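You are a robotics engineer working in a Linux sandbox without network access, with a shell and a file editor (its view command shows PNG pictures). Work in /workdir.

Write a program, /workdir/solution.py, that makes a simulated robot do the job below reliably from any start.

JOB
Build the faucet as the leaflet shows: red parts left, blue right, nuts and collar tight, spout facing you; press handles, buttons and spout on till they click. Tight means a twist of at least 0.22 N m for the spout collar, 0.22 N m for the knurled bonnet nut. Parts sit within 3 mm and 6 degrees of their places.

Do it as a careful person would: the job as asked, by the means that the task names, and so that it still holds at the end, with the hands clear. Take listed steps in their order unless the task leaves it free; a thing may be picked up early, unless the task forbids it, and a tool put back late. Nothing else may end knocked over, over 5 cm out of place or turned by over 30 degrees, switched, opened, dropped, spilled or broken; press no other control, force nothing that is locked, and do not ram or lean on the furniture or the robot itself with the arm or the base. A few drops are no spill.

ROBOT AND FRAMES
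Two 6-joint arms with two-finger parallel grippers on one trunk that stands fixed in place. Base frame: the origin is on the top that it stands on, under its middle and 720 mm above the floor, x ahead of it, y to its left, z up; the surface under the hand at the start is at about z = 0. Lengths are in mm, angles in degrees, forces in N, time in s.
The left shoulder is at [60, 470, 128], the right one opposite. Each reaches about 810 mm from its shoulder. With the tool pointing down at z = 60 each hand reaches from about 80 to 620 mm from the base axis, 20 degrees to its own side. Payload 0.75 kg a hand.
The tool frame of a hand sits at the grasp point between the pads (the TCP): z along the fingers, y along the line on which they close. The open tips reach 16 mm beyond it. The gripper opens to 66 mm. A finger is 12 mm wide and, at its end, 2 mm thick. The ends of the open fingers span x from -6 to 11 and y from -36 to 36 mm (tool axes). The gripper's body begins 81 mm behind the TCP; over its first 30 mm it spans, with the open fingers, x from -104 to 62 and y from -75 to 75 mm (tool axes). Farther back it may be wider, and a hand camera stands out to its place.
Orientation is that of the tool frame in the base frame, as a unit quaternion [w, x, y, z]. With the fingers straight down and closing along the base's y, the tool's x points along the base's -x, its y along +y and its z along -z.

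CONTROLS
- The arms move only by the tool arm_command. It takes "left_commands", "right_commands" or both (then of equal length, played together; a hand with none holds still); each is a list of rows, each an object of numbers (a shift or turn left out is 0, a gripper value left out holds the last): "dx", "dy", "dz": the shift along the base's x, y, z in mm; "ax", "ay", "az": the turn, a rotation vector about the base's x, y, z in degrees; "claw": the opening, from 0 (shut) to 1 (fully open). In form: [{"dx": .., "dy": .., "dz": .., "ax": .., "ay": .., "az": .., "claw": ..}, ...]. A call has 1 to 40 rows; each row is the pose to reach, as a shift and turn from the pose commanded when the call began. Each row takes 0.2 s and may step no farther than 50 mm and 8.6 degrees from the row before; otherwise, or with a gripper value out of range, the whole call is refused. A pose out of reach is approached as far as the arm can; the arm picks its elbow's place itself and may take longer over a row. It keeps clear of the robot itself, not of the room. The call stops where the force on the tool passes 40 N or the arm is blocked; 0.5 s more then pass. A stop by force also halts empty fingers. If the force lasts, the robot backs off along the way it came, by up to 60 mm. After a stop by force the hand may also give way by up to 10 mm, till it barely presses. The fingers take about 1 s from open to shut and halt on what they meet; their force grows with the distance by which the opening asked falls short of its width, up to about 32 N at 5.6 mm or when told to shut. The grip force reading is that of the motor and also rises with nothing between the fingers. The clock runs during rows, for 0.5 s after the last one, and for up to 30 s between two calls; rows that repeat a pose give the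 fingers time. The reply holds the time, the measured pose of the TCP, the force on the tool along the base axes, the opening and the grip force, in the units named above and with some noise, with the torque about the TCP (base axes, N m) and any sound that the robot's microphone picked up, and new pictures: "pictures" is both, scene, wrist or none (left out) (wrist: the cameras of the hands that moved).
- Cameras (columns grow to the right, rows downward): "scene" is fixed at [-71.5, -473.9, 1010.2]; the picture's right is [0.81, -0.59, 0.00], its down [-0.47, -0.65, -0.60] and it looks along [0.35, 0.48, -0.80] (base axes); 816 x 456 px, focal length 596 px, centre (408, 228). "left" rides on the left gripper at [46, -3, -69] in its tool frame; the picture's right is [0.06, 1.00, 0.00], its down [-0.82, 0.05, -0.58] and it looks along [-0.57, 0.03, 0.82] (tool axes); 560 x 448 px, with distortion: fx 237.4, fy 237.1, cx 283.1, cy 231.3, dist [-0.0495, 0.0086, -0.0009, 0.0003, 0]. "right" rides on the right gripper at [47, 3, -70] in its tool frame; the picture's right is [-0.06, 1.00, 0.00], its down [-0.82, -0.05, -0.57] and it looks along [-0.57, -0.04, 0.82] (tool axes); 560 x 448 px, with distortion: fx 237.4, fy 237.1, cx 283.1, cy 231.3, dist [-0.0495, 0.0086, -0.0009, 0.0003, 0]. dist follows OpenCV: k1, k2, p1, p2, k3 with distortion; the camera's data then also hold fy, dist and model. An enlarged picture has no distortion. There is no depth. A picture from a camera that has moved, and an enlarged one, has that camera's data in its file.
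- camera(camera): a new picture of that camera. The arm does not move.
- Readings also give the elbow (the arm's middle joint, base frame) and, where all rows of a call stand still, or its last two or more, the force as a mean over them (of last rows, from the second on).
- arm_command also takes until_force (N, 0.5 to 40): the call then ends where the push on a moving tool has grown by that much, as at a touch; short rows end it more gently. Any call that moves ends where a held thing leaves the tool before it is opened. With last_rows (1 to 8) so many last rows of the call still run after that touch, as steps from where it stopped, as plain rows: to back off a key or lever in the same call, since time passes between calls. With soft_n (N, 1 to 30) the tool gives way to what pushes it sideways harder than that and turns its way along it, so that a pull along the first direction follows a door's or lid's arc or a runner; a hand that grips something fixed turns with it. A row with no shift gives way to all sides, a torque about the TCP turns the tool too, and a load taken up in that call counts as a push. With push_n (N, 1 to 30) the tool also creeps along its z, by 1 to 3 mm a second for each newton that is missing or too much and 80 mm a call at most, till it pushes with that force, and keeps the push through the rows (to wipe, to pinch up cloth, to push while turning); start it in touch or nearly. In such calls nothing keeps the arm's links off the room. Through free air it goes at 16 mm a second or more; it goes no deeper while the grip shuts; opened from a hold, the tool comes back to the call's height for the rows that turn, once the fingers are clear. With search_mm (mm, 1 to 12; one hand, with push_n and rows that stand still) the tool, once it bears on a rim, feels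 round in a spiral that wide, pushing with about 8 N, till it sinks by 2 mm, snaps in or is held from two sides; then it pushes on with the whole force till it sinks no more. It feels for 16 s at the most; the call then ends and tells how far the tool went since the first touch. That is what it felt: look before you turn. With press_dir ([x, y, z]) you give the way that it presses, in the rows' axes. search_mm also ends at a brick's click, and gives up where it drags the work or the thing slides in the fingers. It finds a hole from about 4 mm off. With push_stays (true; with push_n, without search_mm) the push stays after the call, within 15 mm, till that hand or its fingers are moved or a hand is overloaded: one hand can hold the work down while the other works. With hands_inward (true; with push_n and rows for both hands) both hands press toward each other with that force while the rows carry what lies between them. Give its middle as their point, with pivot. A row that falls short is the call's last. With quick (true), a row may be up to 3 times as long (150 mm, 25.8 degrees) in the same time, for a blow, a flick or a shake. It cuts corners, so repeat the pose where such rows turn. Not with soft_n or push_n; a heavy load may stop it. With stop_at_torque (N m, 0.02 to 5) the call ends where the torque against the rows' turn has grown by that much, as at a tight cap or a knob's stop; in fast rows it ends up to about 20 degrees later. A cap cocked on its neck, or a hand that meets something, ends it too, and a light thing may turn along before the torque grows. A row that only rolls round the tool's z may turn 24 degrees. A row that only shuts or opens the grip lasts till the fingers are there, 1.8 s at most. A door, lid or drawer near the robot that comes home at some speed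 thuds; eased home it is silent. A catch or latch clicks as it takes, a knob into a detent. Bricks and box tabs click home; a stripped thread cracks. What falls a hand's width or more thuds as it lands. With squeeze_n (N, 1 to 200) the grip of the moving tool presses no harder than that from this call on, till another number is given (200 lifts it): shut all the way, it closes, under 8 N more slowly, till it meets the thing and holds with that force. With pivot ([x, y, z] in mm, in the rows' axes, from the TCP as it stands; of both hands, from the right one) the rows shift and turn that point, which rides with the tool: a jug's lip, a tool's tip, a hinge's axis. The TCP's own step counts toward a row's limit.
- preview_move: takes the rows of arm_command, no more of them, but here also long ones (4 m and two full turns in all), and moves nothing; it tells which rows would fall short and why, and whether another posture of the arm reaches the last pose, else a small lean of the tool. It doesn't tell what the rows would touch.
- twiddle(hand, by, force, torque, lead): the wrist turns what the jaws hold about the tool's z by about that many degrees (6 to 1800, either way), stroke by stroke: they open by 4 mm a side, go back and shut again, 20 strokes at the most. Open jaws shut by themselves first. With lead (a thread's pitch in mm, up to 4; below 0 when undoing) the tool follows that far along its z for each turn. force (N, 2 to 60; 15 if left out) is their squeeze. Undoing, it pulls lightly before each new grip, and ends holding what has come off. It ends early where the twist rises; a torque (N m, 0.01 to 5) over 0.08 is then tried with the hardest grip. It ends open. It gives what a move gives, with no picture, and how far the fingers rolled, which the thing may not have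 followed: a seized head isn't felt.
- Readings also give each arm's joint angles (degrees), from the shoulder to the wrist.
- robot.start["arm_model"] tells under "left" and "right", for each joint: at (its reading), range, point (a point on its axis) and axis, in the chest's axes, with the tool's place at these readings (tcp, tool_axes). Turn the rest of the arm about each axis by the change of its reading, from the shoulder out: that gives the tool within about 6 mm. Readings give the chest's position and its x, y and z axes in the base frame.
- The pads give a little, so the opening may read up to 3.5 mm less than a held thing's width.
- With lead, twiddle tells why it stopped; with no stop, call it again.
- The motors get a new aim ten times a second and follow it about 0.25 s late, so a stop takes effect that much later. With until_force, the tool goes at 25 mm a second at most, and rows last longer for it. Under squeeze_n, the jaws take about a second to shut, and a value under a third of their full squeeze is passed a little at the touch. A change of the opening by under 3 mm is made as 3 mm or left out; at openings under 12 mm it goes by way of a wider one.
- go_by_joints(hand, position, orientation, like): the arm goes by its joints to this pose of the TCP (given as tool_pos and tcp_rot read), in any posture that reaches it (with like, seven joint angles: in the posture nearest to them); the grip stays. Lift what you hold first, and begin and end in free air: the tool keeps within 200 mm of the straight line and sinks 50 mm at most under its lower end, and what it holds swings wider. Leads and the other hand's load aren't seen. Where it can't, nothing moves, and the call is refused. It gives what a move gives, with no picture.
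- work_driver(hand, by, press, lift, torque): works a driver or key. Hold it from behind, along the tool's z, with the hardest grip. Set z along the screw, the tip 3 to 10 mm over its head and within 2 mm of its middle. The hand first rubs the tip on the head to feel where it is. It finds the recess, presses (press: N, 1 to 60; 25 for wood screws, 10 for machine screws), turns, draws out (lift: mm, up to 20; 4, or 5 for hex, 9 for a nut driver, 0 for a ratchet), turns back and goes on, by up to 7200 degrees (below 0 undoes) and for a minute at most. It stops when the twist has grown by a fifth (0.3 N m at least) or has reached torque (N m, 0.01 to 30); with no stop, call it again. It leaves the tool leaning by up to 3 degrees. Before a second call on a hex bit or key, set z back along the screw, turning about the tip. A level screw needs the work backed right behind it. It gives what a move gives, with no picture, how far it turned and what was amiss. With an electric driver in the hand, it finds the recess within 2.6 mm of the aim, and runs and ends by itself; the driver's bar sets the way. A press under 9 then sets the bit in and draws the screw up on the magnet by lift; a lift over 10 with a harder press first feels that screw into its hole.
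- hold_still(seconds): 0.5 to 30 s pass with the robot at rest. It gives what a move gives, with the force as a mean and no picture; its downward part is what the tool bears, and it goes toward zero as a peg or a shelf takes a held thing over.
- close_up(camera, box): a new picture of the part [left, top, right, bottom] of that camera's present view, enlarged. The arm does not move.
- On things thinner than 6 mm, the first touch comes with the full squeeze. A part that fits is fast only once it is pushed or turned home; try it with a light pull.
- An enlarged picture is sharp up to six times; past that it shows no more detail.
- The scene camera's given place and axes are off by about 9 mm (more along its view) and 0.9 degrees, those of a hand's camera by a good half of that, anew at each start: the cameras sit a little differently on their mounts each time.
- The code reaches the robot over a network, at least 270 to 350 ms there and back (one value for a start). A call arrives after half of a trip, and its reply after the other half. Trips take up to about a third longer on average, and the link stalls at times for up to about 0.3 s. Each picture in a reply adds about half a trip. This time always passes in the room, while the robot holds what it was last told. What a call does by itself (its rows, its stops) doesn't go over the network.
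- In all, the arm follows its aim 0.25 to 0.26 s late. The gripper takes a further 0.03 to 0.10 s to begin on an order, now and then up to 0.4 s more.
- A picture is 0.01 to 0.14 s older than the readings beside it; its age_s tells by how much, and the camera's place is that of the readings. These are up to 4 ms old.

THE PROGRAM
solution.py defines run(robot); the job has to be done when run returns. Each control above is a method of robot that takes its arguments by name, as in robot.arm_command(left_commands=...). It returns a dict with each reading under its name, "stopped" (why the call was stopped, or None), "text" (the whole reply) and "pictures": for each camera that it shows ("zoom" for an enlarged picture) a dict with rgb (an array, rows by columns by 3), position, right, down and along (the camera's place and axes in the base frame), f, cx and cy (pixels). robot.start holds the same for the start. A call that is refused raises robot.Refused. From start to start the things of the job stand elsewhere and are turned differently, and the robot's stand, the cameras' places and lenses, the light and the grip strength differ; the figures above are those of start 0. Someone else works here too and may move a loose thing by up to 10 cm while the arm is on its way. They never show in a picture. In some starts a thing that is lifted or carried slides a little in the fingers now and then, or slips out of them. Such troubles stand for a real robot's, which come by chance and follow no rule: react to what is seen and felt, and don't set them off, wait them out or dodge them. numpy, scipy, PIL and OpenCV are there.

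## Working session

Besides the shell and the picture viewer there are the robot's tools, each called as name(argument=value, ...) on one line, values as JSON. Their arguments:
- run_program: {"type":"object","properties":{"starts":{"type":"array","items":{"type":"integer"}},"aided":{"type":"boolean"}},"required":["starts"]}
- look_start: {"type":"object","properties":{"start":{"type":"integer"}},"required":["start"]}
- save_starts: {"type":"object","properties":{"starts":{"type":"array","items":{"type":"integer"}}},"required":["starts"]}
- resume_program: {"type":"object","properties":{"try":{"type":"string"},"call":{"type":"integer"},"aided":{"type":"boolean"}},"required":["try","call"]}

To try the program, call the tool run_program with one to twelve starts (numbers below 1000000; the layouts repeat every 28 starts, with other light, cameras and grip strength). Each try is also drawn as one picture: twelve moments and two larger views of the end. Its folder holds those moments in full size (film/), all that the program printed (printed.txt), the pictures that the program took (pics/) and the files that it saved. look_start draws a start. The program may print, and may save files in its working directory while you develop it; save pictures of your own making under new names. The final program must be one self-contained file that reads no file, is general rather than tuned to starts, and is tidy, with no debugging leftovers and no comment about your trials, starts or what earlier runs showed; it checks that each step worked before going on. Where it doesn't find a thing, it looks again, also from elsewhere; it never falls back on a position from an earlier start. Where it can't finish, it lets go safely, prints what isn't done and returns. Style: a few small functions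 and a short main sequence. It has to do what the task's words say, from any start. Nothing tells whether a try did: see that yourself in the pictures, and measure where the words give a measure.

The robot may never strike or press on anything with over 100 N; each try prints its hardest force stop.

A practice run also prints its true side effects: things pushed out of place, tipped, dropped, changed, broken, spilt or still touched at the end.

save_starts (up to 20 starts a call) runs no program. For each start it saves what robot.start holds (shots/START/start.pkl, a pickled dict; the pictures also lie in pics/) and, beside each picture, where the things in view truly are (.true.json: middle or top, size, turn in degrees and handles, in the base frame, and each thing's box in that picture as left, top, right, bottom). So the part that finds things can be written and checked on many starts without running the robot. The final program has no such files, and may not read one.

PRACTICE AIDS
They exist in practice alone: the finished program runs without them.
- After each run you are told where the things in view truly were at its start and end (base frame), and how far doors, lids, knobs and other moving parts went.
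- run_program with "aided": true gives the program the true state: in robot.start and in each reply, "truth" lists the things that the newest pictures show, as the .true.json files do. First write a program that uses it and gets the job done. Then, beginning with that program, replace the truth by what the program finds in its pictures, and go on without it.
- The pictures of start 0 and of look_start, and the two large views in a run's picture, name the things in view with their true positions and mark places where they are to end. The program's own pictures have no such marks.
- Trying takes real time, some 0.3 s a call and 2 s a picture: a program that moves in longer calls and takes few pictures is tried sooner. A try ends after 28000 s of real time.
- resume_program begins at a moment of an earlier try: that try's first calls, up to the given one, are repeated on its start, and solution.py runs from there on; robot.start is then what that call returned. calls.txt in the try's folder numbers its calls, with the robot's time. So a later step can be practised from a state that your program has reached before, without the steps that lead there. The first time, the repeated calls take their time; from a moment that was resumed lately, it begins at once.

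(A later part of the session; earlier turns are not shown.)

run_program(starts=[5,7,8,9], aided=true)

```text
start 5: the program ran to its end; ended at 1081 s after 407 calls; force stops 0; side effects: none; picture: runs/031_start5/film.png
truly, at the start (base frame, mm): faucet deck plate middle [63.0, 209.0, 6.0], turned -112.0 degrees; red valve cartridge middle [218.0, -248.0, 33.0], turned 156.0 degrees; handle dome middle [358.0, 474.0, 16.0], turned 99.0 degrees; blue valve cartridge middle [426.0, -229.0, 33.0], turned 45.0 degrees; handle dome middle [392.0, 173.0, 16.0], turned -46.0 degrees; spout collar middle [453.0, 463.0, 14.0], turned 18.0 degrees; knurled bonnet nut middle [225.0, 470.0, 10.0], turned 80.0 degrees; cross handle middle [77.0, -91.0, 17.0], turned -119.0 degrees; red index button middle [305.0, -367.0, 9.0], turned -119.0 degrees; knurled bonnet nut middle [303.0, 605.0, 10.0], turned -104.0 degrees; cross handle middle [391.0, -18.0, 17.0], turned 11.0 degrees; blue index button middle [350.0, 52.0, 9.0], turned -114.0 degrees; gooseneck spout middle [348.0, -235.0, 120.0], turned 2.0 degrees; faucet parts block middle [262.0, -181.0, 20.0], turned -88.0 degrees
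truly, at the end (base frame, mm): faucet deck plate middle [236.0, 111.0, 56.0], turned -90.0 degrees; red valve cartridge middle [218.0, -248.0, 33.0], turned 156.0 degrees; handle dome middle [358.0, 474.0, 16.0], turned 99.0 degrees; blue valve cartridge middle [426.0, -229.0, 33.0], turned 45.0 degrees; handle dome middle [392.0, 173.0, 16.0], turned -46.0 degrees; spout collar middle [235.0, 110.0, 76.0], turned -26.0 degrees; knurled bonnet nut middle [225.0, 470.0, 10.0], turned 80.0 degrees; cross handle middle [77.0, -91.0, 17.0], turned -119.0 degrees; red index button middle [305.0, -367.0, 9.0], turned -119.0 degrees; knurled bonnet nut middle [303.0, 605.0, 10.0], turned -104.0 degrees; cross handle middle [391.0, -18.0, 17.0], turned 11.0 degrees; blue index button middle [350.0, 52.0, 9.0], turned -114.0 degrees; gooseneck spout middle [348.0, -235.0, 120.0], turned 2.0 degrees; faucet parts block middle [262.0, -181.0, 20.0], turned -88.0 degrees
Trying again: the left arm was stopped: stopped in row 4 (left hand): the arm was blocked (hand on something outside); the commanded pose is now the measured one.
Trying again: the collar was not found.
Trying again: the collar was not found.
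Trying again: the collar was not found.
Trying again: the collar was not found.

start 7: the program ran to its end; ended at 1942 s after 740 calls; force stops 0; side effects: none; picture: runs/031_start7/film.png
truly, at the start (base frame, mm): faucet deck plate middle [257.0, 357.0, 6.0], turned 11.0 degrees; red valve cartridge middle [283.0, -397.0, 33.0], turned 177.0 degrees; handle dome middle [422.0, 129.0, 16.0], turned 6.0 degrees; blue valve cartridge middle [229.0, -396.0, 33.0], turned 152.0 degrees; handle dome middle [216.0, 572.0, 16.0], turned -22.0 degrees; spout collar middle [484.0, 322.0, 14.0], turned 85.0 degrees; knurled bonnet nut middle [238.0, 498.0, 10.0], turned -48.0 degrees; cross handle middle [93.0, -260.0, 17.0], turned 36.0 degrees; red index button middle [456.0, -182.0, 9.0], turned 162.0 degrees; knurled bonnet nut middle [510.0, 384.0, 10.0], turned -83.0 degrees; cross handle middle [434.0, -58.0, 17.0], turned -64.0 degrees; blue index button middle [163.0, -360.0, 9.0], turned -95.0 degrees; gooseneck spout middle [405.0, -266.0, 120.0], turned 0.0 degrees; leaflet middle [624.0, 102.0, 133.0], turned -90.0 degrees; faucet parts block middle [320.0, -210.0, 20.0], turned -90.0 degrees
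truly, at the end (base frame, mm): faucet deck plate middle [286.0, 60.0, 56.0], turned -90.0 degrees; red valve cartridge middle [285.0, 159.0, 85.0], turned -68.0 degrees; handle dome middle [422.0, 129.0, 16.0], turned 6.0 degrees; blue valve cartridge middle [285.0, -40.0, 85.0], turned -163.0 degrees; handle dome middle [216.0, 572.0, 16.0], turned -22.0 degrees; spout collar middle [285.0, 60.0, 76.0], turned -51.0 degrees; knurled bonnet nut middle [285.0, 160.0, 73.0], turned -109.0 degrees; cross handle middle [93.0, -260.0, 17.0], turned 36.0 degrees; red index button middle [456.0, -182.0, 9.0], turned 162.0 degrees; knurled bonnet nut middle [508.0, 382.0, 10.0], turned -73.0 degrees; cross handle middle [434.0, -58.0, 17.0], turned -64.0 degrees; blue index button middle [163.0, -360.0, 9.0], turned -95.0 degrees; gooseneck spout middle [405.0, -266.0, 120.0], turned 0.0 degrees; leaflet middle [624.0, 102.0, 133.0], turned -90.0 degrees; faucet parts block middle [320.0, -210.0, 20.0], turned -90.0 degrees
Trying again: the left arm was stopped: stopped in row 22 (left hand): the arm was blocked (hand on something outside); the commanded pose is now the measured one.
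Trying again: the nut does not go on.
Trying again: the nut does not go on.
Trying again: the nut does not go on.
Trying again: the nut does not go on.

start 8: the program ran to its end; ended at 1696 s after 773 calls; force stops 0; side effects: none; picture: runs/031_start8/film.png
truly, at the start (base frame, mm): faucet deck plate middle [338.0, 230.0, 6.0], turned -180.0 degrees; red valve cartridge middle [449.0, -288.0, 33.0], turned -99.0 degrees; handle dome middle [453.0, 115.0, 16.0], turned -6.0 degrees; blue valve cartridge middle [287.0, -404.0, 33.0], turned 2.0 degrees; handle dome middle [61.0, 130.0, 16.0], turned 154.0 degrees; spout collar middle [519.0, 308.0, 14.0], turned -167.0 degrees; knurled bonnet nut middle [146.0, 303.0, 10.0], turned 77.0 degrees; cross handle middle [480.0, -511.0, 17.0], turned 166.0 degrees; red index button middle [177.0, -407.0, 9.0], turned -147.0 degrees; knurled bonnet nut middle [450.0, 376.0, 10.0], turned -127.0 degrees; cross handle middle [405.0, -32.0, 17.0], turned -46.0 degrees; blue index button middle [488.0, -354.0, 9.0], turned -138.0 degrees; gooseneck spout middle [360.0, -364.0, 120.0], turned 2.0 degrees; faucet parts block middle [274.0, -311.0, 20.0], turned -88.0 degrees; leaflet middle [615.0, 0.0, 133.0], turned -89.0 degrees
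truly, at the end (base frame, mm): faucet deck plate middle [285.0, -41.0, 56.0], turned -90.0 degrees; red valve cartridge middle [285.0, 60.0, 85.0], turned -99.0 degrees; handle dome middle [285.0, -139.0, 78.0], turned 39.0 degrees; handle dome middle [285.0, 60.0, 78.0], turned 138.0 degrees; spout collar middle [285.0, -40.0, 76.0], turned -153.0 degrees; knurled bonnet nut middle [285.0, -140.0, 73.0], turned 48.0 degrees; cross handle middle [285.0, -140.0, 113.0], turned -90.0 degrees; red index button middle [285.0, 60.0, 132.0], turned 34.0 degrees; knurled bonnet nut middle [285.0, 60.0, 73.0], turned -171.0 degrees; cross handle middle [285.0, 60.0, 113.0], turned -90.0 degrees; blue index button middle [285.0, -140.0, 132.0], turned -108.0 degrees; gooseneck spout middle [232.0, -42.0, 173.0], turned -88.0 degrees; faucet parts block middle [273.0, -310.0, 20.0], turned -88.0 degrees
Trying again: the spout is not where it was seen.
Trying again: the spout is not where it was seen.

start 9: the program ran to its end; ended at 1672 s after 746 calls; force stops 0; side effects: none; picture: runs/031_start9/film.png
truly, at the start (base frame, mm): faucet deck plate middle [276.0, 284.0, 6.0], turned 6.0 degrees; red valve cartridge middle [357.0, -131.0, 33.0], turned 91.0 degrees; handle dome middle [271.0, 554.0, 16.0], turned -85.0 degrees; blue valve cartridge middle [293.0, -372.0, 33.0], turned -87.0 degrees; handle dome middle [446.0, 388.0, 16.0], turned -164.0 degrees; spout collar middle [387.0, 483.0, 14.0], turned -79.0 degrees; knurled bonnet nut middle [210.0, 444.0, 10.0], turned -145.0 degrees; cross handle middle [32.0, -191.0, 17.0], turned 178.0 degrees; red index button middle [202.0, -135.0, 9.0], turned -4.0 degrees; knurled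 bonnet nut middle [472.0, 541.0, 10.0], turned 27.0 degrees; cross handle middle [493.0, -201.0, 17.0], turned 153.0 degrees; blue index button middle [426.0, -390.0, 9.0], turned 55.0 degrees; gooseneck spout middle [404.0, -274.0, 120.0], turned 5.0 degrees; faucet parts block middle [315.0, -225.0, 20.0], turned -85.0 degrees; leaflet middle [623.0, 102.0, 133.0], turned -90.0 degrees
truly, at the end (base frame, mm): faucet deck plate middle [284.0, 60.0, 56.0], turned -90.0 degrees; handle dome middle [285.0, 160.0, 78.0], turned 156.0 degrees; handle dome middle [284.0, -41.0, 78.0], turned 121.0 degrees; spout collar middle [285.0, 60.0, 76.0], turned 179.0 degrees; knurled bonnet nut middle [285.0, -40.0, 73.0], turned -101.0 degrees; cross handle middle [285.0, 160.0, 113.0], turned 90.0 degrees; red index button middle [285.0, 160.0, 132.0], turned -20.0 degrees; knurled bonnet nut middle [285.0, 160.0, 73.0], turned -142.0 degrees; cross handle middle [285.0, -40.0, 113.0], turned -180.0 degrees; blue index button middle [285.0, -40.0, 132.0], turned -140.0 degrees; gooseneck spout middle [404.0, -274.0, 120.0], turned 5.0 degrees; faucet parts block middle [315.0, -225.0, 20.0], turned -85.0 degrees; leaflet middle [623.0, 102.0, 133.0], turned -90.0 degrees
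Trying again: the collar is not where it was seen.
Trying again: the spout is not where it was seen.
Trying again: the spout is not where it was seen.
Trying again: the spout is not where it was seen.
Trying again: the spout is not where it was seen.
Trying again: the spout is not where it was seen.
```

```bash
cd /workdir/runs; for s in 5 7 8 9; do echo == $s; grep -E "SCORE|PRINT|STOP|SNAP|real|PLAN|Error" 031_start$s/dbg.txt | cut -c1-220; done
```

```text
== 5
[117 371s] SCORE leaflet 3,z0,a-0; red button 3,z0; red cartridge 3,z0; blue button 288,z0; handle 3,z0,a-0; handle 4,z0,a1; deck plate 3,z0,a-180; dome 3,z0; dome 3,z0; collar 3,z0; nut 3,z-0; nut 3,z-0; block 2,z0,a0; 
[117 371s] SNAP surveyed
[117 371s] PLAN deck plate [ 60.55 211.11   0.  ] left True cost 7.4 lean 0 [232.51 111.82  50.  ] 0.1s
[151 423s] SNAP 0
[151 423s] PLAN collar [450.5  465.03   0.  ] left True cost 1.0 lean 0 [232.51 111.82  62.  ] 0.3s
[209 573s]   STOP arm_command stopped in row 4 (left hand): the arm was blocked (hand on something outside); the commanded pose is now the measured one
[209 573s] PRINT Trying again: the left arm was stopped: stopped in row 4 (left hand): the arm was blocked (hand on something outside); the commanded pose is now the measured one.
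[261 714s] PRINT Trying again: the collar was not found.
[307 823s] PRINT Trying again: the collar was not found.
[359 967s] PRINT Trying again: the collar was not found.
[407 1081s] PRINT Trying again: the collar was not found.
[407 1081s] real 679.5071475505829
== 7
[87 278s] SCORE leaflet 8,z0,a-0; red cartridge 5,z0; blue button 4,z0; blue cartridge 5,z0; handle 4,z0,a0; dome 8,z0; handle 7,z0,a-1; deck plate 8,z0,a-180; dome 9,z-0; collar 10,z0; nut 8,z0; nut 11,z0; block 7,z0,a-
[87 278s] SNAP surveyed
[87 278s] PLAN deck plate [264.72 354.07   0.  ] left True cost 7.5 lean 0 [290.42  56.55  50.  ] 0.4s
[121 333s] SNAP 0
[121 333s] PLAN collar [492.69 316.94   0.  ] left True cost 1.3 lean 0 [290.42  56.55  62.  ] 0.3s
[182 496s]   STOP arm_command stopped in row 12 (left hand): the torque grew by the amount asked; the commanded pose is now the measured one
[191 506s] SNAP 1
[191 506s] PLAN red cartridge [ 285.46 -401.01    0.  ] right False cost 7.3 lean 0 [180.   0.   0.] 2.6s
[217 556s] PLAN red cartridge [179.44   0.     0.  ] left True cost 0.7 lean 0 [290.91 156.55  52.  ] 0.5s
[249 610s] SNAP 2
[249 610s] PLAN blue cartridge [ 231.9  -399.56    0.  ] right True cost 0.7 lean 0 [289.93 -43.45  52.  ] 0.3s
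[277 655s] SNAP 3
[277 655s] PLAN nut [245.62 495.56   0.  ] left True cost 2.2 lean 0 [290.91 156.55  62.5 ] 0.3s
[305 710s]   STOP arm_command stopped in row 3 (left hand): it sank and bears again, or is held from two sides; the commanded pose is now the measured one
[337 812s]   STOP arm_command stopped in row 28 (left hand): the torque grew by the amount asked; the commanded pose is now the measured one
[347 833s]   STOP arm_command stopped in row 31 (left hand): the arm was blocked (hand on something outside); the commanded pose is now the measured one
[348 839s]   STOP arm_command stopped in row 22 (left hand): the arm was blocked (hand on something outside); the commanded pose is now the measured one
[348 839s] PRINT Trying again: the left arm was stopped: stopped in row 22 (left hand): the arm was blocked (hand on something outside); the commanded pose is now the measured one.
[392 962s] PLAN nut [519.62 378.9    0.  ] left True cost 2.2 lean 0 [290.91 156.55  62.5 ] 0.3s
[436 1099s] PRINT Trying again: the nut does not go on.
[494 1250s] PLAN nut [517.79 378.17   0.  ] left True cost 2.2 lean 0 [290.91 156.55  62.5 ] 0.3s
[533 1374s] PRINT Trying again: the nut does not go on.
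[590 1518s] PLAN nut [518.43 378.39   0.  ] left True cost 2.2 lean 0 [290.91 156.55  62.5 ] 0.3s
[628 1644s] PRINT Trying again: the nut does not go on.
[685 1789s] PLAN nut [516.84 378.07   0.  ] left True cost 2.2 lean 0 [290.91 156.55  62.5 ] 0.3s
[726 1919s] PRINT Trying again: the nut does not go on.
[740 1942s] real 1302.315271139145
== 8
[99 306s] SCORE leaflet 5,z-0,a-1; block 3,z0,a-1; spout 3,z-0,a-1; red button 4,z0; red cartridge 5,z0; blue cartridge 4,z0; dome 5,z0; handle 4,z0,a-1; dome 4,z0; collar 8,z0; nut 6,z0; nut 8,z-0; blue button 6,z0; han
[99 306s] SNAP surveyed
[99 306s] PLAN deck plate [340.93 226.83   0.  ] left True cost 11.7 lean 12 [285.83 -42.97  50.  ] 5.8s
[134 370s] SNAP 0
[134 370s] PLAN collar [525.34 303.13   0.  ] left True cost 4.3 lean 12 [285.83 -42.97  62.  ] 0.6s
[202 561s]   STOP arm_command stopped in row 11 (right hand): the torque grew by the amount asked; the commanded pose is now the measured one
[210 569s] SNAP 1
[210 569s] PLAN red cartridge [ 447.82 -292.63    0.  ] right True cost 4.4 lean 12 [286.61  57.03  52.  ] 0.4s
[244 631s] SNAP 2
[244 631s] PLAN blue cartridge [ 285.51 -407.38    0.  ] right True cost 4.3 lean 12 [ 285.05 -142.96   52.  ] 0.9s
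[272 682s] SNAP 3
[272 682s] PLAN nut [456.23 371.53  -0.  ] left True cost 2.2 lean 0 [286.61  57.03  62.5 ] 0.3s
[302 739s]   STOP arm_command stopped in row 3 (left hand): it sank and bears again, or is held from two sides; the commanded pose is now the measured one
[344 878s]   STOP arm_command stopped in row 13 (left hand): the torque grew by the amount asked; the commanded pose is now the measured one
[357 901s]   STOP arm_command stopped in row 2 (left hand): the torque grew by the amount asked; the commanded pose is now the measured one
[370 919s] SNAP 4
[370 919s] PLAN nut [151.59 300.59   0.  ] left False cost 9.5 lean 0 [140.  60.   0.] 2.4s
[392 964s] PLAN nut [138.7   60.56   0.  ] right True cost 2.5 lean 0 [ 285.05 -142.96   62.5 ] 0.4s
[459 1136s]   STOP arm_command stopped in row 9 (right hand): the torque grew by the amount asked; the commanded pose is now the measured one
[472 1158s]   STOP arm_command stopped in row 3 (right hand): the torque grew by the amount asked; the commanded pose is now the measured one
[482 1171s] SNAP 5
[482 1171s] PLAN dome [ 64.47 127.97   0.  ] left True cost 2.1 lean 0 [286.61  57.03  62.  ] 0.4s
[523 1241s] SNAP 6
[523 1241s] PLAN dome [457.19 112.55   0.  ] left False cost 9.9 lean 0 [140.   0.   0.] 3.1s
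[544 1285s] PLAN dome [139.98  -0.33   0.  ] right True cost 2.2 lean 0 [ 285.05 -142.96   62.  ] 0.3s
[578 1343s] SNAP 7
[578 1343s] PLAN handle [407.04 -34.99   0.  ] right True cost 4.6 lean 12 [286.61  57.03  96.  ] 0.1s
[618 1404s] SNAP 8
[618 1404s] PLAN handle [ 473.16 -516.79    0.  ] right True cost 0.7 lean 0 [ 285.05 -142.96   96.  ] 0.1s
[651 1462s] SNAP 9
[651 1462s] PLAN red button [ 174.77 -409.75    0.  ] right True cost 5.5 lean 12 [286.61  57.03 123.  ] 0.4s
[671 1503s]   STOP arm_command stopped in row 3 (right hand): it sank and bears again, or is held from two sides; the commanded pose is now the measured one
[678 1510s] SNAP 10
[678 1510s] PLAN blue button [ 485.04 -359.71    0.  ] right True cost 1.0 lean 0 [ 285.05 -142.96  123.  ] 0.3s
[710 1564s] SNAP 11
[710 1564s] PLAN spout [ 357.63 -312.38   10.  ] right False cost 11.8 lean 0 [ 357.63 -312.38   10.  ] 0.6s
[712 1569s] PRINT Trying again: the spout is not where it was seen.
[717 1578s] PLAN spout [ 356.29 -312.31   10.  ] right False cost 11.8 lean 0 [ 356.29 -312.31   10.  ] 0.5s
[719 1584s] PRINT Trying again: the spout is not where it was seen.
[722 1589s] PLAN spout [ 358.74 -313.27   10.  ] right False cost 11.8 lean 0 [ 358.74 -313.27   10.  ] 0.5s
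[740 1632s] PLAN spout [ 357.07 -311.86    9.83] right True cost 4.5 lean 30 [285.83 -42.97  61.  ] 0.1s
[771 1687s] SNAP 12
[773 1695s] real 1019.1148023605347
== 9
[85 284s] SCORE leaflet 3,z-0,a-0; red cartridge 4,z0; blue cartridge 2,z-0; handle 3,z0,a0; handle 4,z0,a-0; dome 5,z0; dome 5,z-0; collar 5,z0; nut 4,z-0; nut 4,z0; red button 5,z0; blue button 3,z0; block 3,z0,a-0; sp
[85 284s] SNAP surveyed
[85 284s] PLAN deck plate [271.98 284.73   0.  ] left False cost 18.0 lean 0 [120. 100.   0.] 7.2s
[106 329s] PLAN deck plate [119.27  99.88   0.  ] left True cost 7.5 lean 0 [281.45  61.01  50.  ] 0.1s
[136 371s] SNAP 0
[136 371s] PLAN collar [382.59 485.34   0.  ] left True cost 1.0 lean 0 [281.45  61.01  62.  ] 0.3s
[138 378s] PRINT Trying again: the collar is not where it was seen.
[143 388s] PLAN collar [308.29 451.37   0.  ] left True cost 1.0 lean 0 [281.45  61.01  62.  ] 0.4s
[205 552s]   STOP arm_command stopped in row 13 (left hand): the torque grew by the amount asked; the commanded pose is now the measured one
[214 562s] SNAP 1
[214 562s] PLAN red cartridge [ 353.21 -129.39    0.  ] right False cost 7.4 lean 0 [160.  40.   0.] 3.7s
[239 615s] PLAN red cartridge [160.89  40.78   0.  ] left True cost 0.5 lean 0 [281.08 161.01  52.  ] 0.5s
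[268 664s] SNAP 2
[268 664s] PLAN blue cartridge [ 290.91 -370.64   -0.  ] right True cost 0.6 lean 0 [281.82 -38.99  52.  ] 0.4s
[297 714s] SNAP 3
[297 714s] PLAN nut [468.32 543.23   0.  ] left True cost 2.1 lean 0 [281.08 161.01  62.5 ] 0.4s
[363 897s]   STOP arm_command stopped in row 16 (left hand): the torque grew by the amount asked; the commanded pose is now the measured one
[376 922s]   STOP arm_command stopped in row 3 (left hand): the torque grew by the amount asked; the commanded pose is now the measured one
[388 937s] SNAP 4
[388 937s] PLAN nut [206.47 444.87  -0.  ] left True cost 5.8 lean 12 [281.82 -38.99  62.5 ] 0.5s
[452 1116s]   STOP arm_command stopped in row 13 (right hand): the torque grew by the amount asked; the commanded pose is now the measured one
[465 1139s]   STOP arm_command stopped in row 3 (right hand): the torque grew by the amount asked; the commanded pose is now the measured one
[478 1161s]   STOP arm_command stopped in row 3 (right hand): the torque grew by the amount asked; the commanded pose is now the measured one
[488 1174s] SNAP 5
[488 1174s] PLAN dome [266.19 556.14   0.  ] left True cost 1.8 lean 0 [281.08 161.01  62.  ] 0.3s
[523 1235s] SNAP 6
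[523 1235s] PLAN dome [441.37 390.57  -0.  ] left True cost 5.1 lean 12 [281.82 -38.99  62.  ] 0.3s
[556 1290s] SNAP 7
[556 1290s] PLAN handle [  28.66 -190.46    0.  ] right False cost 7.3 lean 0 [140.   0.   0.] 1.1s
[579 1341s] PLAN handle [138.93   0.07   0.  ] left True cost 0.7 lean 0 [281.08 161.01  96.  ] 0.1s
[609 1395s] SNAP 8
[609 1395s] PLAN handle [ 490.81 -197.69    0.  ] right True cost 1.1 lean 0 [281.82 -38.99  96.  ] 0.0s
[642 1451s] SNAP 9
[642 1451s] PLAN red button [ 197.37 -133.47    0.  ] right False cost 9.0 lean 0 [160.  40.   0.] 3.0s
[663 1490s] PLAN red button [160.18  40.83   0.  ] left True cost 1.1 lean 0 [281.08 161.01 123.  ] 0.4s
[690 1536s] SNAP 10
[690 1536s] PLAN blue button [ 423.45 -388.28    0.  ] right True cost 4.9 lean 12 [281.82 -38.99 123.  ] 0.8s
[718 1591s] SNAP 11
[718 1591s] PLAN spout [ 396.2  -216.09   10.  ] right False cost 12.0 lean 0 [ 396.2  -216.09   10.  ] 0.4s
[720 1596s] PRINT Trying again: the spout is not where it was seen.
[723 1603s] PLAN spout [ 398.26 -217.1    10.  ] right False cost 12.0 lean 0 [ 398.26 -217.1    10.  ] 0.4s
[725 1610s] PRINT Trying again: the spout is not where it was seen.
[728 1617s] PLAN spout [ 398.44 -217.25   10.  ] right False cost 12.0 lean 0 [ 398.44 -217.25   10.  ] 0.3s
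[730 1624s] PRINT Trying again: the spout is not where it was seen.
[738 1646s] PLAN spout [ 395.6 -217.7   10. ] right False cost 12.0 lean 0 [ 395.6 -217.7   10. ] 0.4s
[741 1658s] PRINT Trying again: the spout is not where it was seen.
[744 1665s] PLAN spout [ 398.62 -216.71   10.  ] right False cost 12.0 lean 0 [ 398.62 -216.71   10.  ] 0.4s
[746 1672s] PRINT Trying again: the spout is not where it was seen.
[746 1672s] real 1027.359429359436
```

View /workdir/runs/031_start8/film.png

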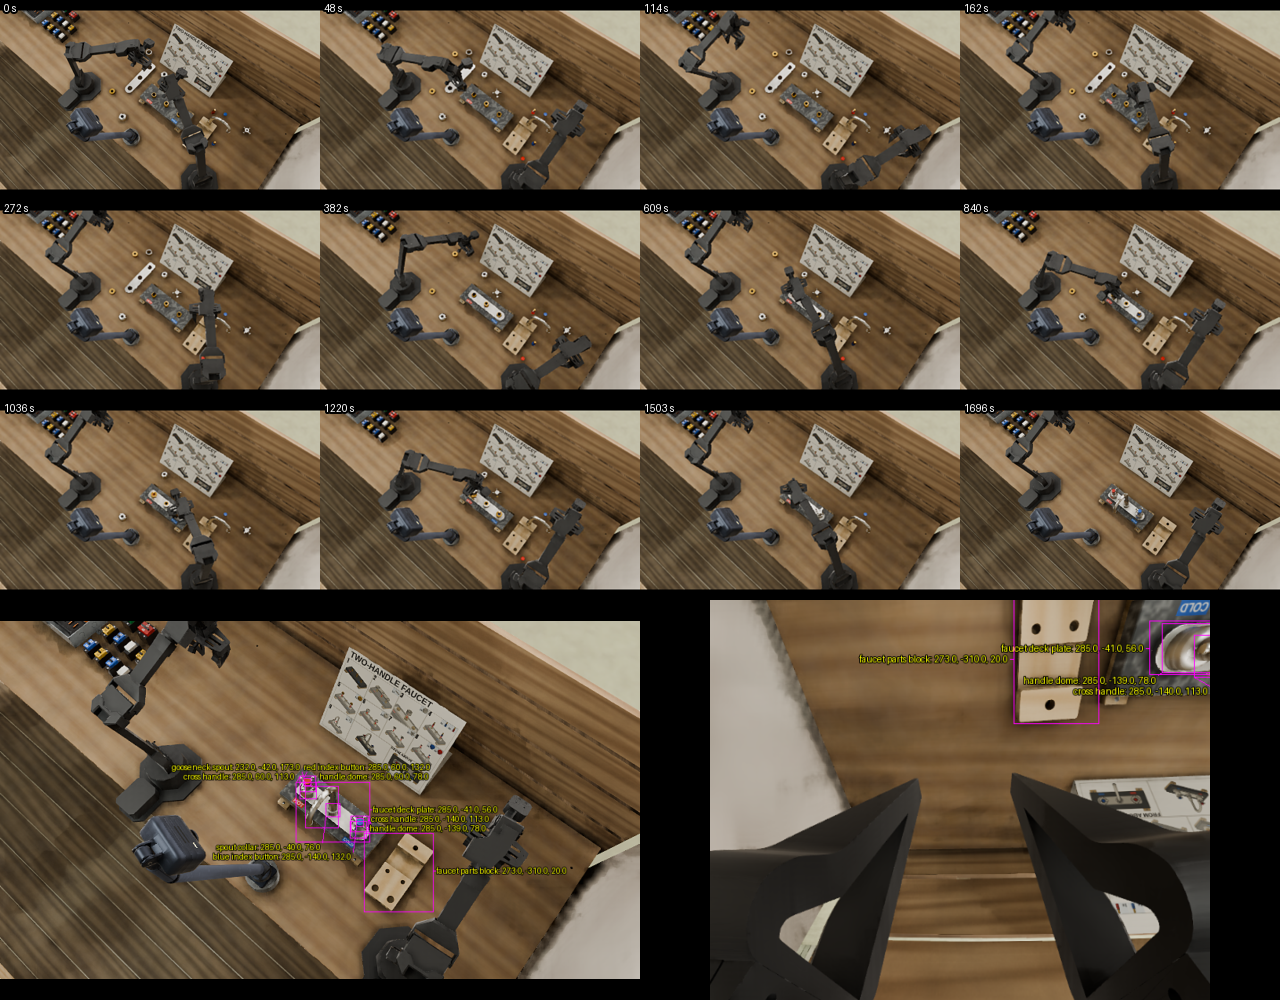

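```bash
cd /workdir/runs; grep -E "SCORE" 031_start5/dbg.txt; awk '/SNAP 0/,/PRINT/' 031_start5/dbg.txt | grep -vE "slide" | cut -c1-230
```

```text
[117 371s] SCORE leaflet 3,z0,a-0; red button 3,z0; red cartridge 3,z0; blue button 288,z0; handle 3,z0,a-0; handle 4,z0,a1; deck plate 3,z0,a-180; dome 3,z0; dome 3,z0; collar 3,z0; nut 3,z-0; nut 3,z-0; block 2,z0,a0; spout 4,z-0,a0 MISSING ['blue cartridge'] wall -615 slab [232.51 111.82] views 60
[151 423s] SNAP 0
[151 423s] PLAN collar [450.5  465.03   0.  ] left True cost 1.0 lean 0 [232.51 111.82  62.  ] 0.3s
[153 430s]     measure v 65 collar [6.  6.  0.5 0.3 0.3 0. ] share 0.58 95 moved [-0.5  -0.85 -1.2   0.17 -0.21 -0.  ]
[156 435s]    settle 3 [ 0.26  0.58 -0.62  0.02  0.05 -0.24]
[157 435s]     measure v 66 collar [2.  2.  0.5 0.3 0.3 0. ] share 0.51 82 moved [ 0.38  0.07 -0.99 -0.39 -0.26 -0.  ]
[160 441s]   TOOK collar open 39.8 gf 33.3 F [ 2.2 -0.5  5.8] M [0.02 0.33 0.03] [  0.  17. 109.  -3.  53.   0.]
[162 443s]     measure v 67 collar [1.5 0.7 1.5 0.2 1.5 0. ] share 0.46 58 moved [ 0.11  1.13 -0.12  0.06 -0.18  0.  ]
[163 443s]     measure v 68 collar [ 6.   0.7  6.   0.2 14.   0. ] share 0.45 56 moved [ 0.13  1.12 -0.11 -0.01 -0.23  0.  ]
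[163 443s]    load collar change [-0.11  1.13  0.12 -0.06 -0.18  0.  ] vs nominal [-0.9  -0.03 -1.32 -0.   -0.09 -0.12] open 39.8 gf 32.6 F [ 1.7  1.  -7.7] M [ 0.04 -0.29 -0.06]
[165 450s]     measure v 69 collar [1.5 0.7 1.5 0.2 1.5 0. ] share 0.50 62 moved [-0.07  0.36 -1.24  1.99 -0.01 -0.02]
[166 450s]     measure v 70 collar [ 6.   0.7  6.   0.2 14.   0. ] share 0.50 62 moved [-0.02  0.41 -1.25  2.08 -0.17 -0.03]
[166 450s]    load collar change [ 0.35 -0.05  1.24 -0.01  1.99 -0.  ] vs nominal [-0.55 -0.08 -0.08 -0.02  1.9  -0.12] open 39.8 gf 32.9 F [-3.1  5.1 -4. ] M [-0.18 -0.22  0.  ]
[169 456s]    settle 3 [-0.31  0.67  0.96  0.12  0.13  0.04]
[169 456s]   LOWER from [-0.37  0.72 32.96  0.12  0.13  0.04] [-63.   9.  99.  -4.  70.  27.]
[174 463s]   LOWER to [-0.26  0.01  4.66 -0.09  0.08 -0.04] 
[175 464s]    press 1 {} 2s went [ 0.   0.1  0.   0.   0.  -0. ] open 39.8 gf 32.7 F [-0.8  1.   3.3] M [-0.14 -0.11  0.  ] {}
[181 472s]     measure v 71 collar [6.  6.  0.5 0.3 0.3 0. ] share 0.57 93 moved [-0.37  0.41 -0.19 -0.06  0.05  0.  ]
[184 477s]    settle 3 [ 0.91  0.71 -0.86  0.13 -0.04  0.29]
[185 477s]     measure v 72 collar [2.  2.  0.5 0.3 0.3 0. ] share 0.51 83 moved [ 0.03 -0.2   0.05  0.04  0.07 -0.  ]
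[188 486s]      roll -142 went [-0.56  2.34 -2.84] z 88.8 tilt 3.8 j6 -131 open 64.8 gf 0.1 F [-4.   7.5 -1.4] M [-0.18 -0.17 -0.03] {}
[191 497s]      roll 260 went [ 2.9  -0.5   1.71] z 86.4 tilt 2.6 j6 129 open 40.4 gf 15.2 F [ 3.3 -6.2 -0.2] M [0.13 0.12 0.06] {}
[193 506s]      roll -259 went [-1.5   1.05 -1.57] z 84.9 tilt 2.7 j6 -129 open 65.4 gf 0.1 F [ 5.1 -7.8 -0.4] M [ 0.13  0.03 -0.01] {}
[196 518s]      roll 260 went [ 0.81 -0.6   2.97] z 93.1 tilt 1.9 j6 127 open 40.6 gf 13.8 F [ 3.6 -7.  -0.3] M [0.04 0.12 0.01] {}
[198 527s]      roll -258 went [-1.6  -1.54  0.68] z 92.6 tilt 0.4 j6 -128 open 65.6 gf 0.1 F [ 3.3 -5.5 -0.3] M [ 0.09  0.09 -0.04] {}
[201 541s]      roll 260 went [3.76 0.47 0.31] z 89.6 tilt 0.8 j6 129 open 40.2 gf 13.3 F [  6.2 -10.5   0.2] M [0.35 0.03 0.02] {}
[203 550s]      roll -260 went [-2.79  0.18  1.12] z 90.1 tilt 1.4 j6 -129 open 65.2 gf 0.0 F [ 3.9 -6.   0.1] M [ 0.22  0.16 -0.06] {}
[206 562s]      roll 260 went [ 1.05 -2.65 -1.59] z 79.3 tilt 3.5 j6 128 open 40.6 gf 14.6 F [  4.8 -10.7   4.1] M [0.07 0.04 0.02] {}
[208 571s]      roll -259 went [-60.03 -22.24  -4.31] z 76.0 tilt 3.4 j6 -124 open 63.8 gf 0.1 F [-20.9  -6.9  -1.3] M [-0.09  0.06 -0.94] {}
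[209 573s]   STOP arm_command stopped in row 4 (left hand): the arm was blocked (hand on something outside); the commanded pose is now the measured one
[209 573s] PRINT Trying again: the left arm was stopped: stopped in row 4 (left hand): the arm was blocked (hand on something outside); the commanded pose is now the measured one.
```

```bash
cd /workdir/runs; awk '/SNAP 3/,/PRINT/' 031_start7/dbg.txt | grep -E "roll|STOP|press|LOWER" | cut -c1-200; awk '/SNAP 4/,/SNAP 5/' 031_start9/dbg.txt | grep -E "roll|STOP|press|LOWER|INSP" | cut -c1-200
```

```text
[294 689s]   LOWER from [-0.82  0.24 59.44  0.22 -0.11 -0.04] [-54.   8.  98.   1.  77.  38.]
[304 704s]    press 5 {} 2s went [-0.   -0.   -0.01  0.08  0.06 -0.1 ] open 35.9 gf 33.2 F [-2.4  2.5  7.8] M [ 0.04 -0.06 -0.02] {}
[305 710s]   STOP arm_command stopped in row 3 (left hand): it sank and bears again, or is held from two sides; the commanded pose is now the measured one
[305 710s]    press 8 {'search_mm': 4} 7s went [ 0.56  1.   -7.03 -0.56 -0.1  -0.35] open 35.9 gf 32.7 F [-1.2  1.6  2.5] M [-0.23 -0.07  0.01] {'the left tool went since the first touch': [0.8, 1.0, 
[305 710s]   LOWER to [-0.17 -0.63  5.   -0.98 -0.37 -0.51] 
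[306 712s]    press 1 {} 1s went [0.  0.  0.  0.  0.  0.1] open 35.9 gf 32.7 F [-0.6  0.7  1.6] M [0.08 0.12 0.02] {}
[319 733s]      roll -138 went [-1.08  2.15 -4.3 ] z 86.4 tilt 3.2 j6 -131 open 61.8 gf 0.0 F [-3.7  6.8 -1.6] M [-0.1  -0.09 -0.04] {}
[322 748s]      roll 260 went [ 1.02 -0.1   1.98] z 87.2 tilt 2.2 j6 128 open 37.5 gf 16.9 F [ 3.8 -6.8  0.7] M [0.27 0.17 0.11] {}
[324 756s]      roll -258 went [ 1.52 -0.11 -1.04] z 85.7 tilt 1.5 j6 -129 open 61.3 gf 0.1 F [ 5.8 -6.8  0.1] M [0.19 0.2  0.02] {}
[327 767s]      roll 260 went [-1.13 -2.21  3.24] z 91.7 tilt 1.1 j6 129 open 36.5 gf 14.2 F [ 5.4 -7.6  3.9] M [0.21 0.27 0.13] {}
[329 777s]      roll -259 went [ 1.23  1.19 -1.88] z 89.0 tilt 0.6 j6 -129 open 61.3 gf 0.0 F [ 5.3 -6.7 -0.6] M [0.13 0.2  0.04] {}
[332 790s]      roll 260 went [2.1  0.03 1.53] z 89.0 tilt 1.2 j6 128 open 36.7 gf 13.8 F [ 5.3 -6.2 -0.7] M [0.24 0.18 0.08] {}
[334 799s]      roll -259 went [-1.24  1.37 -2.23] z 86.8 tilt 0.2 j6 -129 open 61.6 gf 0.0 F [ 6.4 -8.4 -0.1] M [ 0.29  0.08 -0.02] {}
[337 812s]   STOP arm_command stopped in row 28 (left hand): the torque grew by the amount asked; the commanded pose is now the measured one
[337 812s]      roll 260 went [ 0.3  -2.31 -0.29] z 79.3 tilt 2.1 j6 82 open 36.2 gf 12.6 F [-1.3  0.4  1. ] M [-0.28 -0.09 -0.08] {}
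[339 815s]      roll 4 went [ 0.1 -0.1 -0.1] z 79.3 tilt 2.1 j6 85 open 35.9 gf 31.7 F [ 2.3 -2.1  0.9] M [ 0.03 -0.18  0.04] {}
[340 817s]      roll 4 went [ 0.01 -0.    0.11] z 79.4 tilt 2.1 j6 89 open 35.9 gf 32.4 F [-2.8  3.9 -2.9] M [-0.33 -0.45  0.02] {}
[341 818s]      roll 4 went [ 0.1 -0.1 -0.1] z 79.3 tilt 2.1 j6 93 open 35.9 gf 31.7 F [-0.1 -0.4 -0.2] M [-0.09 -0.22  0.06] {}
[342 820s]      roll 4 went [0.02 0.   0.02] z 79.4 tilt 1.9 j6 98 open 35.9 gf 31.5 F [-0.2 -1.3  0.3] M [-0.09 -0.19  0.01] {}
[343 821s]      roll 4 went [ 0.11 -0.1   0.01] z 79.4 tilt 1.9 j6 101 open 35.9 gf 31.8 F [ 0.8 -0.9  0.1] M [-0.05 -0.11  0.02] {}
[344 823s]      roll 4 went [ 0.01 -0.1   0.01] z 79.4 tilt 1.8 j6 106 open 35.9 gf 31.5 F [ 0.8 -0.5 -0.7] M [-0.03 -0.13  0.02] {}
[345 825s]      roll 4 went [ 0.01 -0.    0.01] z 79.4 tilt 1.8 j6 110 open 35.9 gf 31.9 F [-1.  -0.9  0.6] M [ 0.04 -0.1   0.  ] {}
[347 833s]   STOP arm_command stopped in row 31 (left hand): the arm was blocked (hand on something outside); the commanded pose is now the measured one
[347 833s]      roll -240 went [-57.95 -29.83  -1.67] z 78.4 tilt 6.2 j6 -126 open 60.2 gf 0.0 F [-2.5  4.8  1.6] M [-0.28 -0.13  0.11] {}
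[348 839s]   STOP arm_command stopped in row 22 (left hand): the arm was blocked (hand on something outside); the commanded pose is now the measured one
[404 970s]   LOWER from [ 0.3  -0.01 60.73 -0.17  0.14  0.11] [ -64.   34.   56.   -6.   78. -153.]
[414 984s]   LOWER to [-0.11 -0.05  6.36 -0.19  0.04 -0.03] 
[415 986s]    press 1 {} 2s went [0. 0. 0. 0. 0. 0.] open 36.1 gf 32.8 F [-3.5  6.7 -2.2] M [-0.36 -0.19  0.08] {}
[429 1016s]      roll -117 went [-2.54 -0.54 -2.72] z 85.6 tilt 3.8 j6 -131 open 61.4 gf 0.1 F [ -4.1 -10.   -0.3] M [ 0.12 -0.06 -0.01] {}
[432 1030s]      roll 260 went [-3.22  3.06  4.44] z 86.0 tilt 3.6 j6 128 open 36.4 gf 16.0 F [ 5.9 14.6  1.1] M [-0.22 -0.01  0.08] {}
[434 1039s]      roll -259 went [ 1.22 -1.45 -0.85] z 85.1 tilt 3.4 j6 -129 open 61.4 gf 0.0 F [ 6.2 11.5  0.6] M [-0.32  0.07 -0.01] {}
[437 1053s]      roll 260 went [0.75 1.48 0.11] z 85.7 tilt 2.5 j6 128 open 36.5 gf 13.2 F [ 6.4 12.5 -1.1] M [-0.12  0.04  0.07] {}
[439 1062s]      roll -259 went [ 0.13 -1.36  0.65] z 86.3 tilt 2.1 j6 -129 open 61.5 gf 0.1 F [ 6.3 11.  -1.7] M [-0.05 -0.02  0.  ] {}
[442 1074s]      roll 260 went [-0.16  0.99  5.2 ] z 92.6 tilt 1.9 j6 128 open 36.4 gf 12.9 F [2.3 7.8 0.8] M [-0.18  0.03  0.06] {}
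[444 1084s]      roll -258 went [ 3.42 -1.55 -0.24] z 92.5 tilt 1.1 j6 -129 open 61.4 gf 0.1 F [3.7 6.9 0.2] M [-0.12 -0.02 -0.02] {}
[447 1098s]      roll 260 went [1.76 0.46 2.45] z 84.2 tilt 1.7 j6 129 open 37.3 gf 17.0 F [ 7.2 11.5 -0.4] M [-0.1   0.02  0.04] {}
[449 1106s]      roll -259 went [-0.67  0.04  1.05] z 85.2 tilt 1.0 j6 -129 open 61.4 gf 0.1 F [4.2 7.5 0.3] M [-0.11 -0.01 -0.02] {}
[452 1116s]   STOP arm_command stopped in row 13 (right hand): the torque grew by the amount asked; the commanded pose is now the measured one
[452 1116s]      roll 260 went [1.71 1.08 2.86] z 83.4 tilt 0.8 j6 -40 open 36.1 gf 15.1 F [3.7 6.1 5.9] M [-0.37  0.09 -0.12] {}
[454 1118s]      roll 4 went [ 0.  -0.  -0.1] z 83.3 tilt 0.7 j6 -38 open 35.8 gf 31.7 F [1.9 4.6 2.7] M [-0.4   0.36  0.18] {}
[455 1120s]      roll 4 went [ 0.01 -0.01 -0.01] z 83.3 tilt 0.8 j6 -34 open 35.8 gf 31.5 F [2.5 3.3 3.2] M [-0.35  0.33  0.18] {}
[456 1122s]      roll 4 went [-0.    0.    0.01] z 83.3 tilt 0.9 j6 -30 open 35.8 gf 32.3 F [3.4 3.9 2.8] M [-0.31  0.38  0.14] {}
[457 1124s]      roll 4 went [ 0.11 -0.01 -0.01] z 83.3 tilt 0.9 j6 -26 open 35.8 gf 31.5 F [-2.8 -7.6 -2.4] M [ 0.23 -0.11  0.25] {}
[458 1125s]      roll 4 went [ 0.   -0.01 -0.01] z 83.3 tilt 1.1 j6 -21 open 35.8 gf 31.8 F [0.2 0.1 1.6] M [-0.03  0.44  0.23] {}
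[459 1127s]      roll 4 went [-0.    0.    0.01] z 83.3 tilt 1.1 j6 -18 open 35.8 gf 31.7 F [-2.5 -8.  -3.9] M [ 0.28 -0.07  0.3 ] {}
[460 1128s]      roll 4 went [ 0.01 -0.01  0.09] z 83.4 tilt 1.3 j6 -14 open 35.9 gf 32.1 F [-2.7 -7.3 -3.4] M [ 0.26 -0.08  0.22] {}
[462 1134s]      roll -116 went [-0.66  0.59  2.12] z 85.5 tilt 2.1 j6 -130 open 60.8 gf 0.1 F [ -5.8 -11.1  -1.7] M [ 0.27 -0.04 -0.05] {}
[465 1139s]   STOP arm_command stopped in row 3 (right hand): the torque grew by the amount asked; the commanded pose is now the measured one
[465 1139s]      roll 260 went [3.4  0.5  0.38] z 79.1 tilt 0.4 j6 -126 open 36.4 gf 11.9 F [-0.3 -1.9  0.3] M [-0.27 -0.03 -0.16] {}
[467 1142s]      roll 4 went [ 0.5 -0.2  0. ] z 79.1 tilt 0.4 j6 -125 open 35.8 gf 31.3 F [ 0.8 -2.7 -0.3] M [ 0.38 -0.28  0.21] {}
[468 1144s]      roll 4 went [ 1.39 -0.7   0.1 ] z 79.2 tilt 0.4 j6 -120 open 35.1 gf 29.7 F [ 0.3 -3.1 -0.4] M [ 0.4  -0.18  0.11] {}
[469 1145s]      roll 4 went [ 1.1 -0.5 -0.3] z 78.8 tilt 0.3 j6 -117 open 34.7 gf 27.5 F [2.1 0.7 0.4] M [ 0.53 -0.18  0.16] {}
[470 1147s]      roll 4 went [ 0.5 -0.6  0.3] z 79.1 tilt 0.4 j6 -113 open 34.5 gf 27.5 F [ 2.  -2.3 -0.1] M [ 0.61 -0.19  0.2 ] {}
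[471 1149s]      roll 4 went [ 0.9  -0.61 -0.21] z 78.9 tilt 0.6 j6 -109 open 34.5 gf 27.3 F [6.5 5.2 3.3] M [ 0.29 -0.02  0.26] {}
[472 1150s]      roll 4 went [ 0.59 -0.9   0.11] z 79.0 tilt 0.8 j6 -105 open 34.1 gf 33.1 F [ 0.1 -6.5 -1. ] M [ 0.55 -0.14  0.27] {}
[473 1152s]      roll 4 went [ 0.8  -0.71 -0.1 ] z 78.9 tilt 1.1 j6 -101 open 33.5 gf 31.1 F [6.  6.5 3.5] M [-0.09 -0.01  0.25] {}
[475 1156s]      roll -28 went [-8.18  3.3   0.14] z 79.1 tilt 0.9 j6 -128 open 61.4 gf 0.1 F [-0.4  1.7  1. ] M [-0.09 -0.02  0.03] {}
[478 1161s]   STOP arm_command stopped in row 3 (right hand): the torque grew by the amount asked; the commanded pose is now the measured one
[478 1161s]      roll 260 went [-1.3 -0.   0.3] z 81.5 tilt 2.0 j6 -127 open 36.3 gf 15.3 F [-1.2 -2.4  0.4] M [-0.11 -0.03 -0.18] {}
[480 1164s]      roll 4 went [ 0.    0.1  -0.01] z 81.5 tilt 1.9 j6 -126 open 35.9 gf 31.5 F [0.2 1.8 1. ] M [-0.21  0.23  0.31] {}
[481 1166s]      roll 4 went [-0.29  0.39 -0.01] z 81.5 tilt 1.9 j6 -122 open 36.0 gf 32.4 F [2.2 2.7 1.5] M [-0.14  0.3   0.39] {}
[482 1168s]      roll 4 went [-0.4  0.1 -0.1] z 81.4 tilt 1.8 j6 -118 open 36.1 gf 32.2 F [-0.6 -0.7  0. ] M [-0.19  0.11  0.42] {}
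[488 1174s]   INSPECT nut [281.82 -38.99  62.5 ] truth ([285.0, -40.0, 73.0], -101.0, 0, [63.0, 82.0])
```

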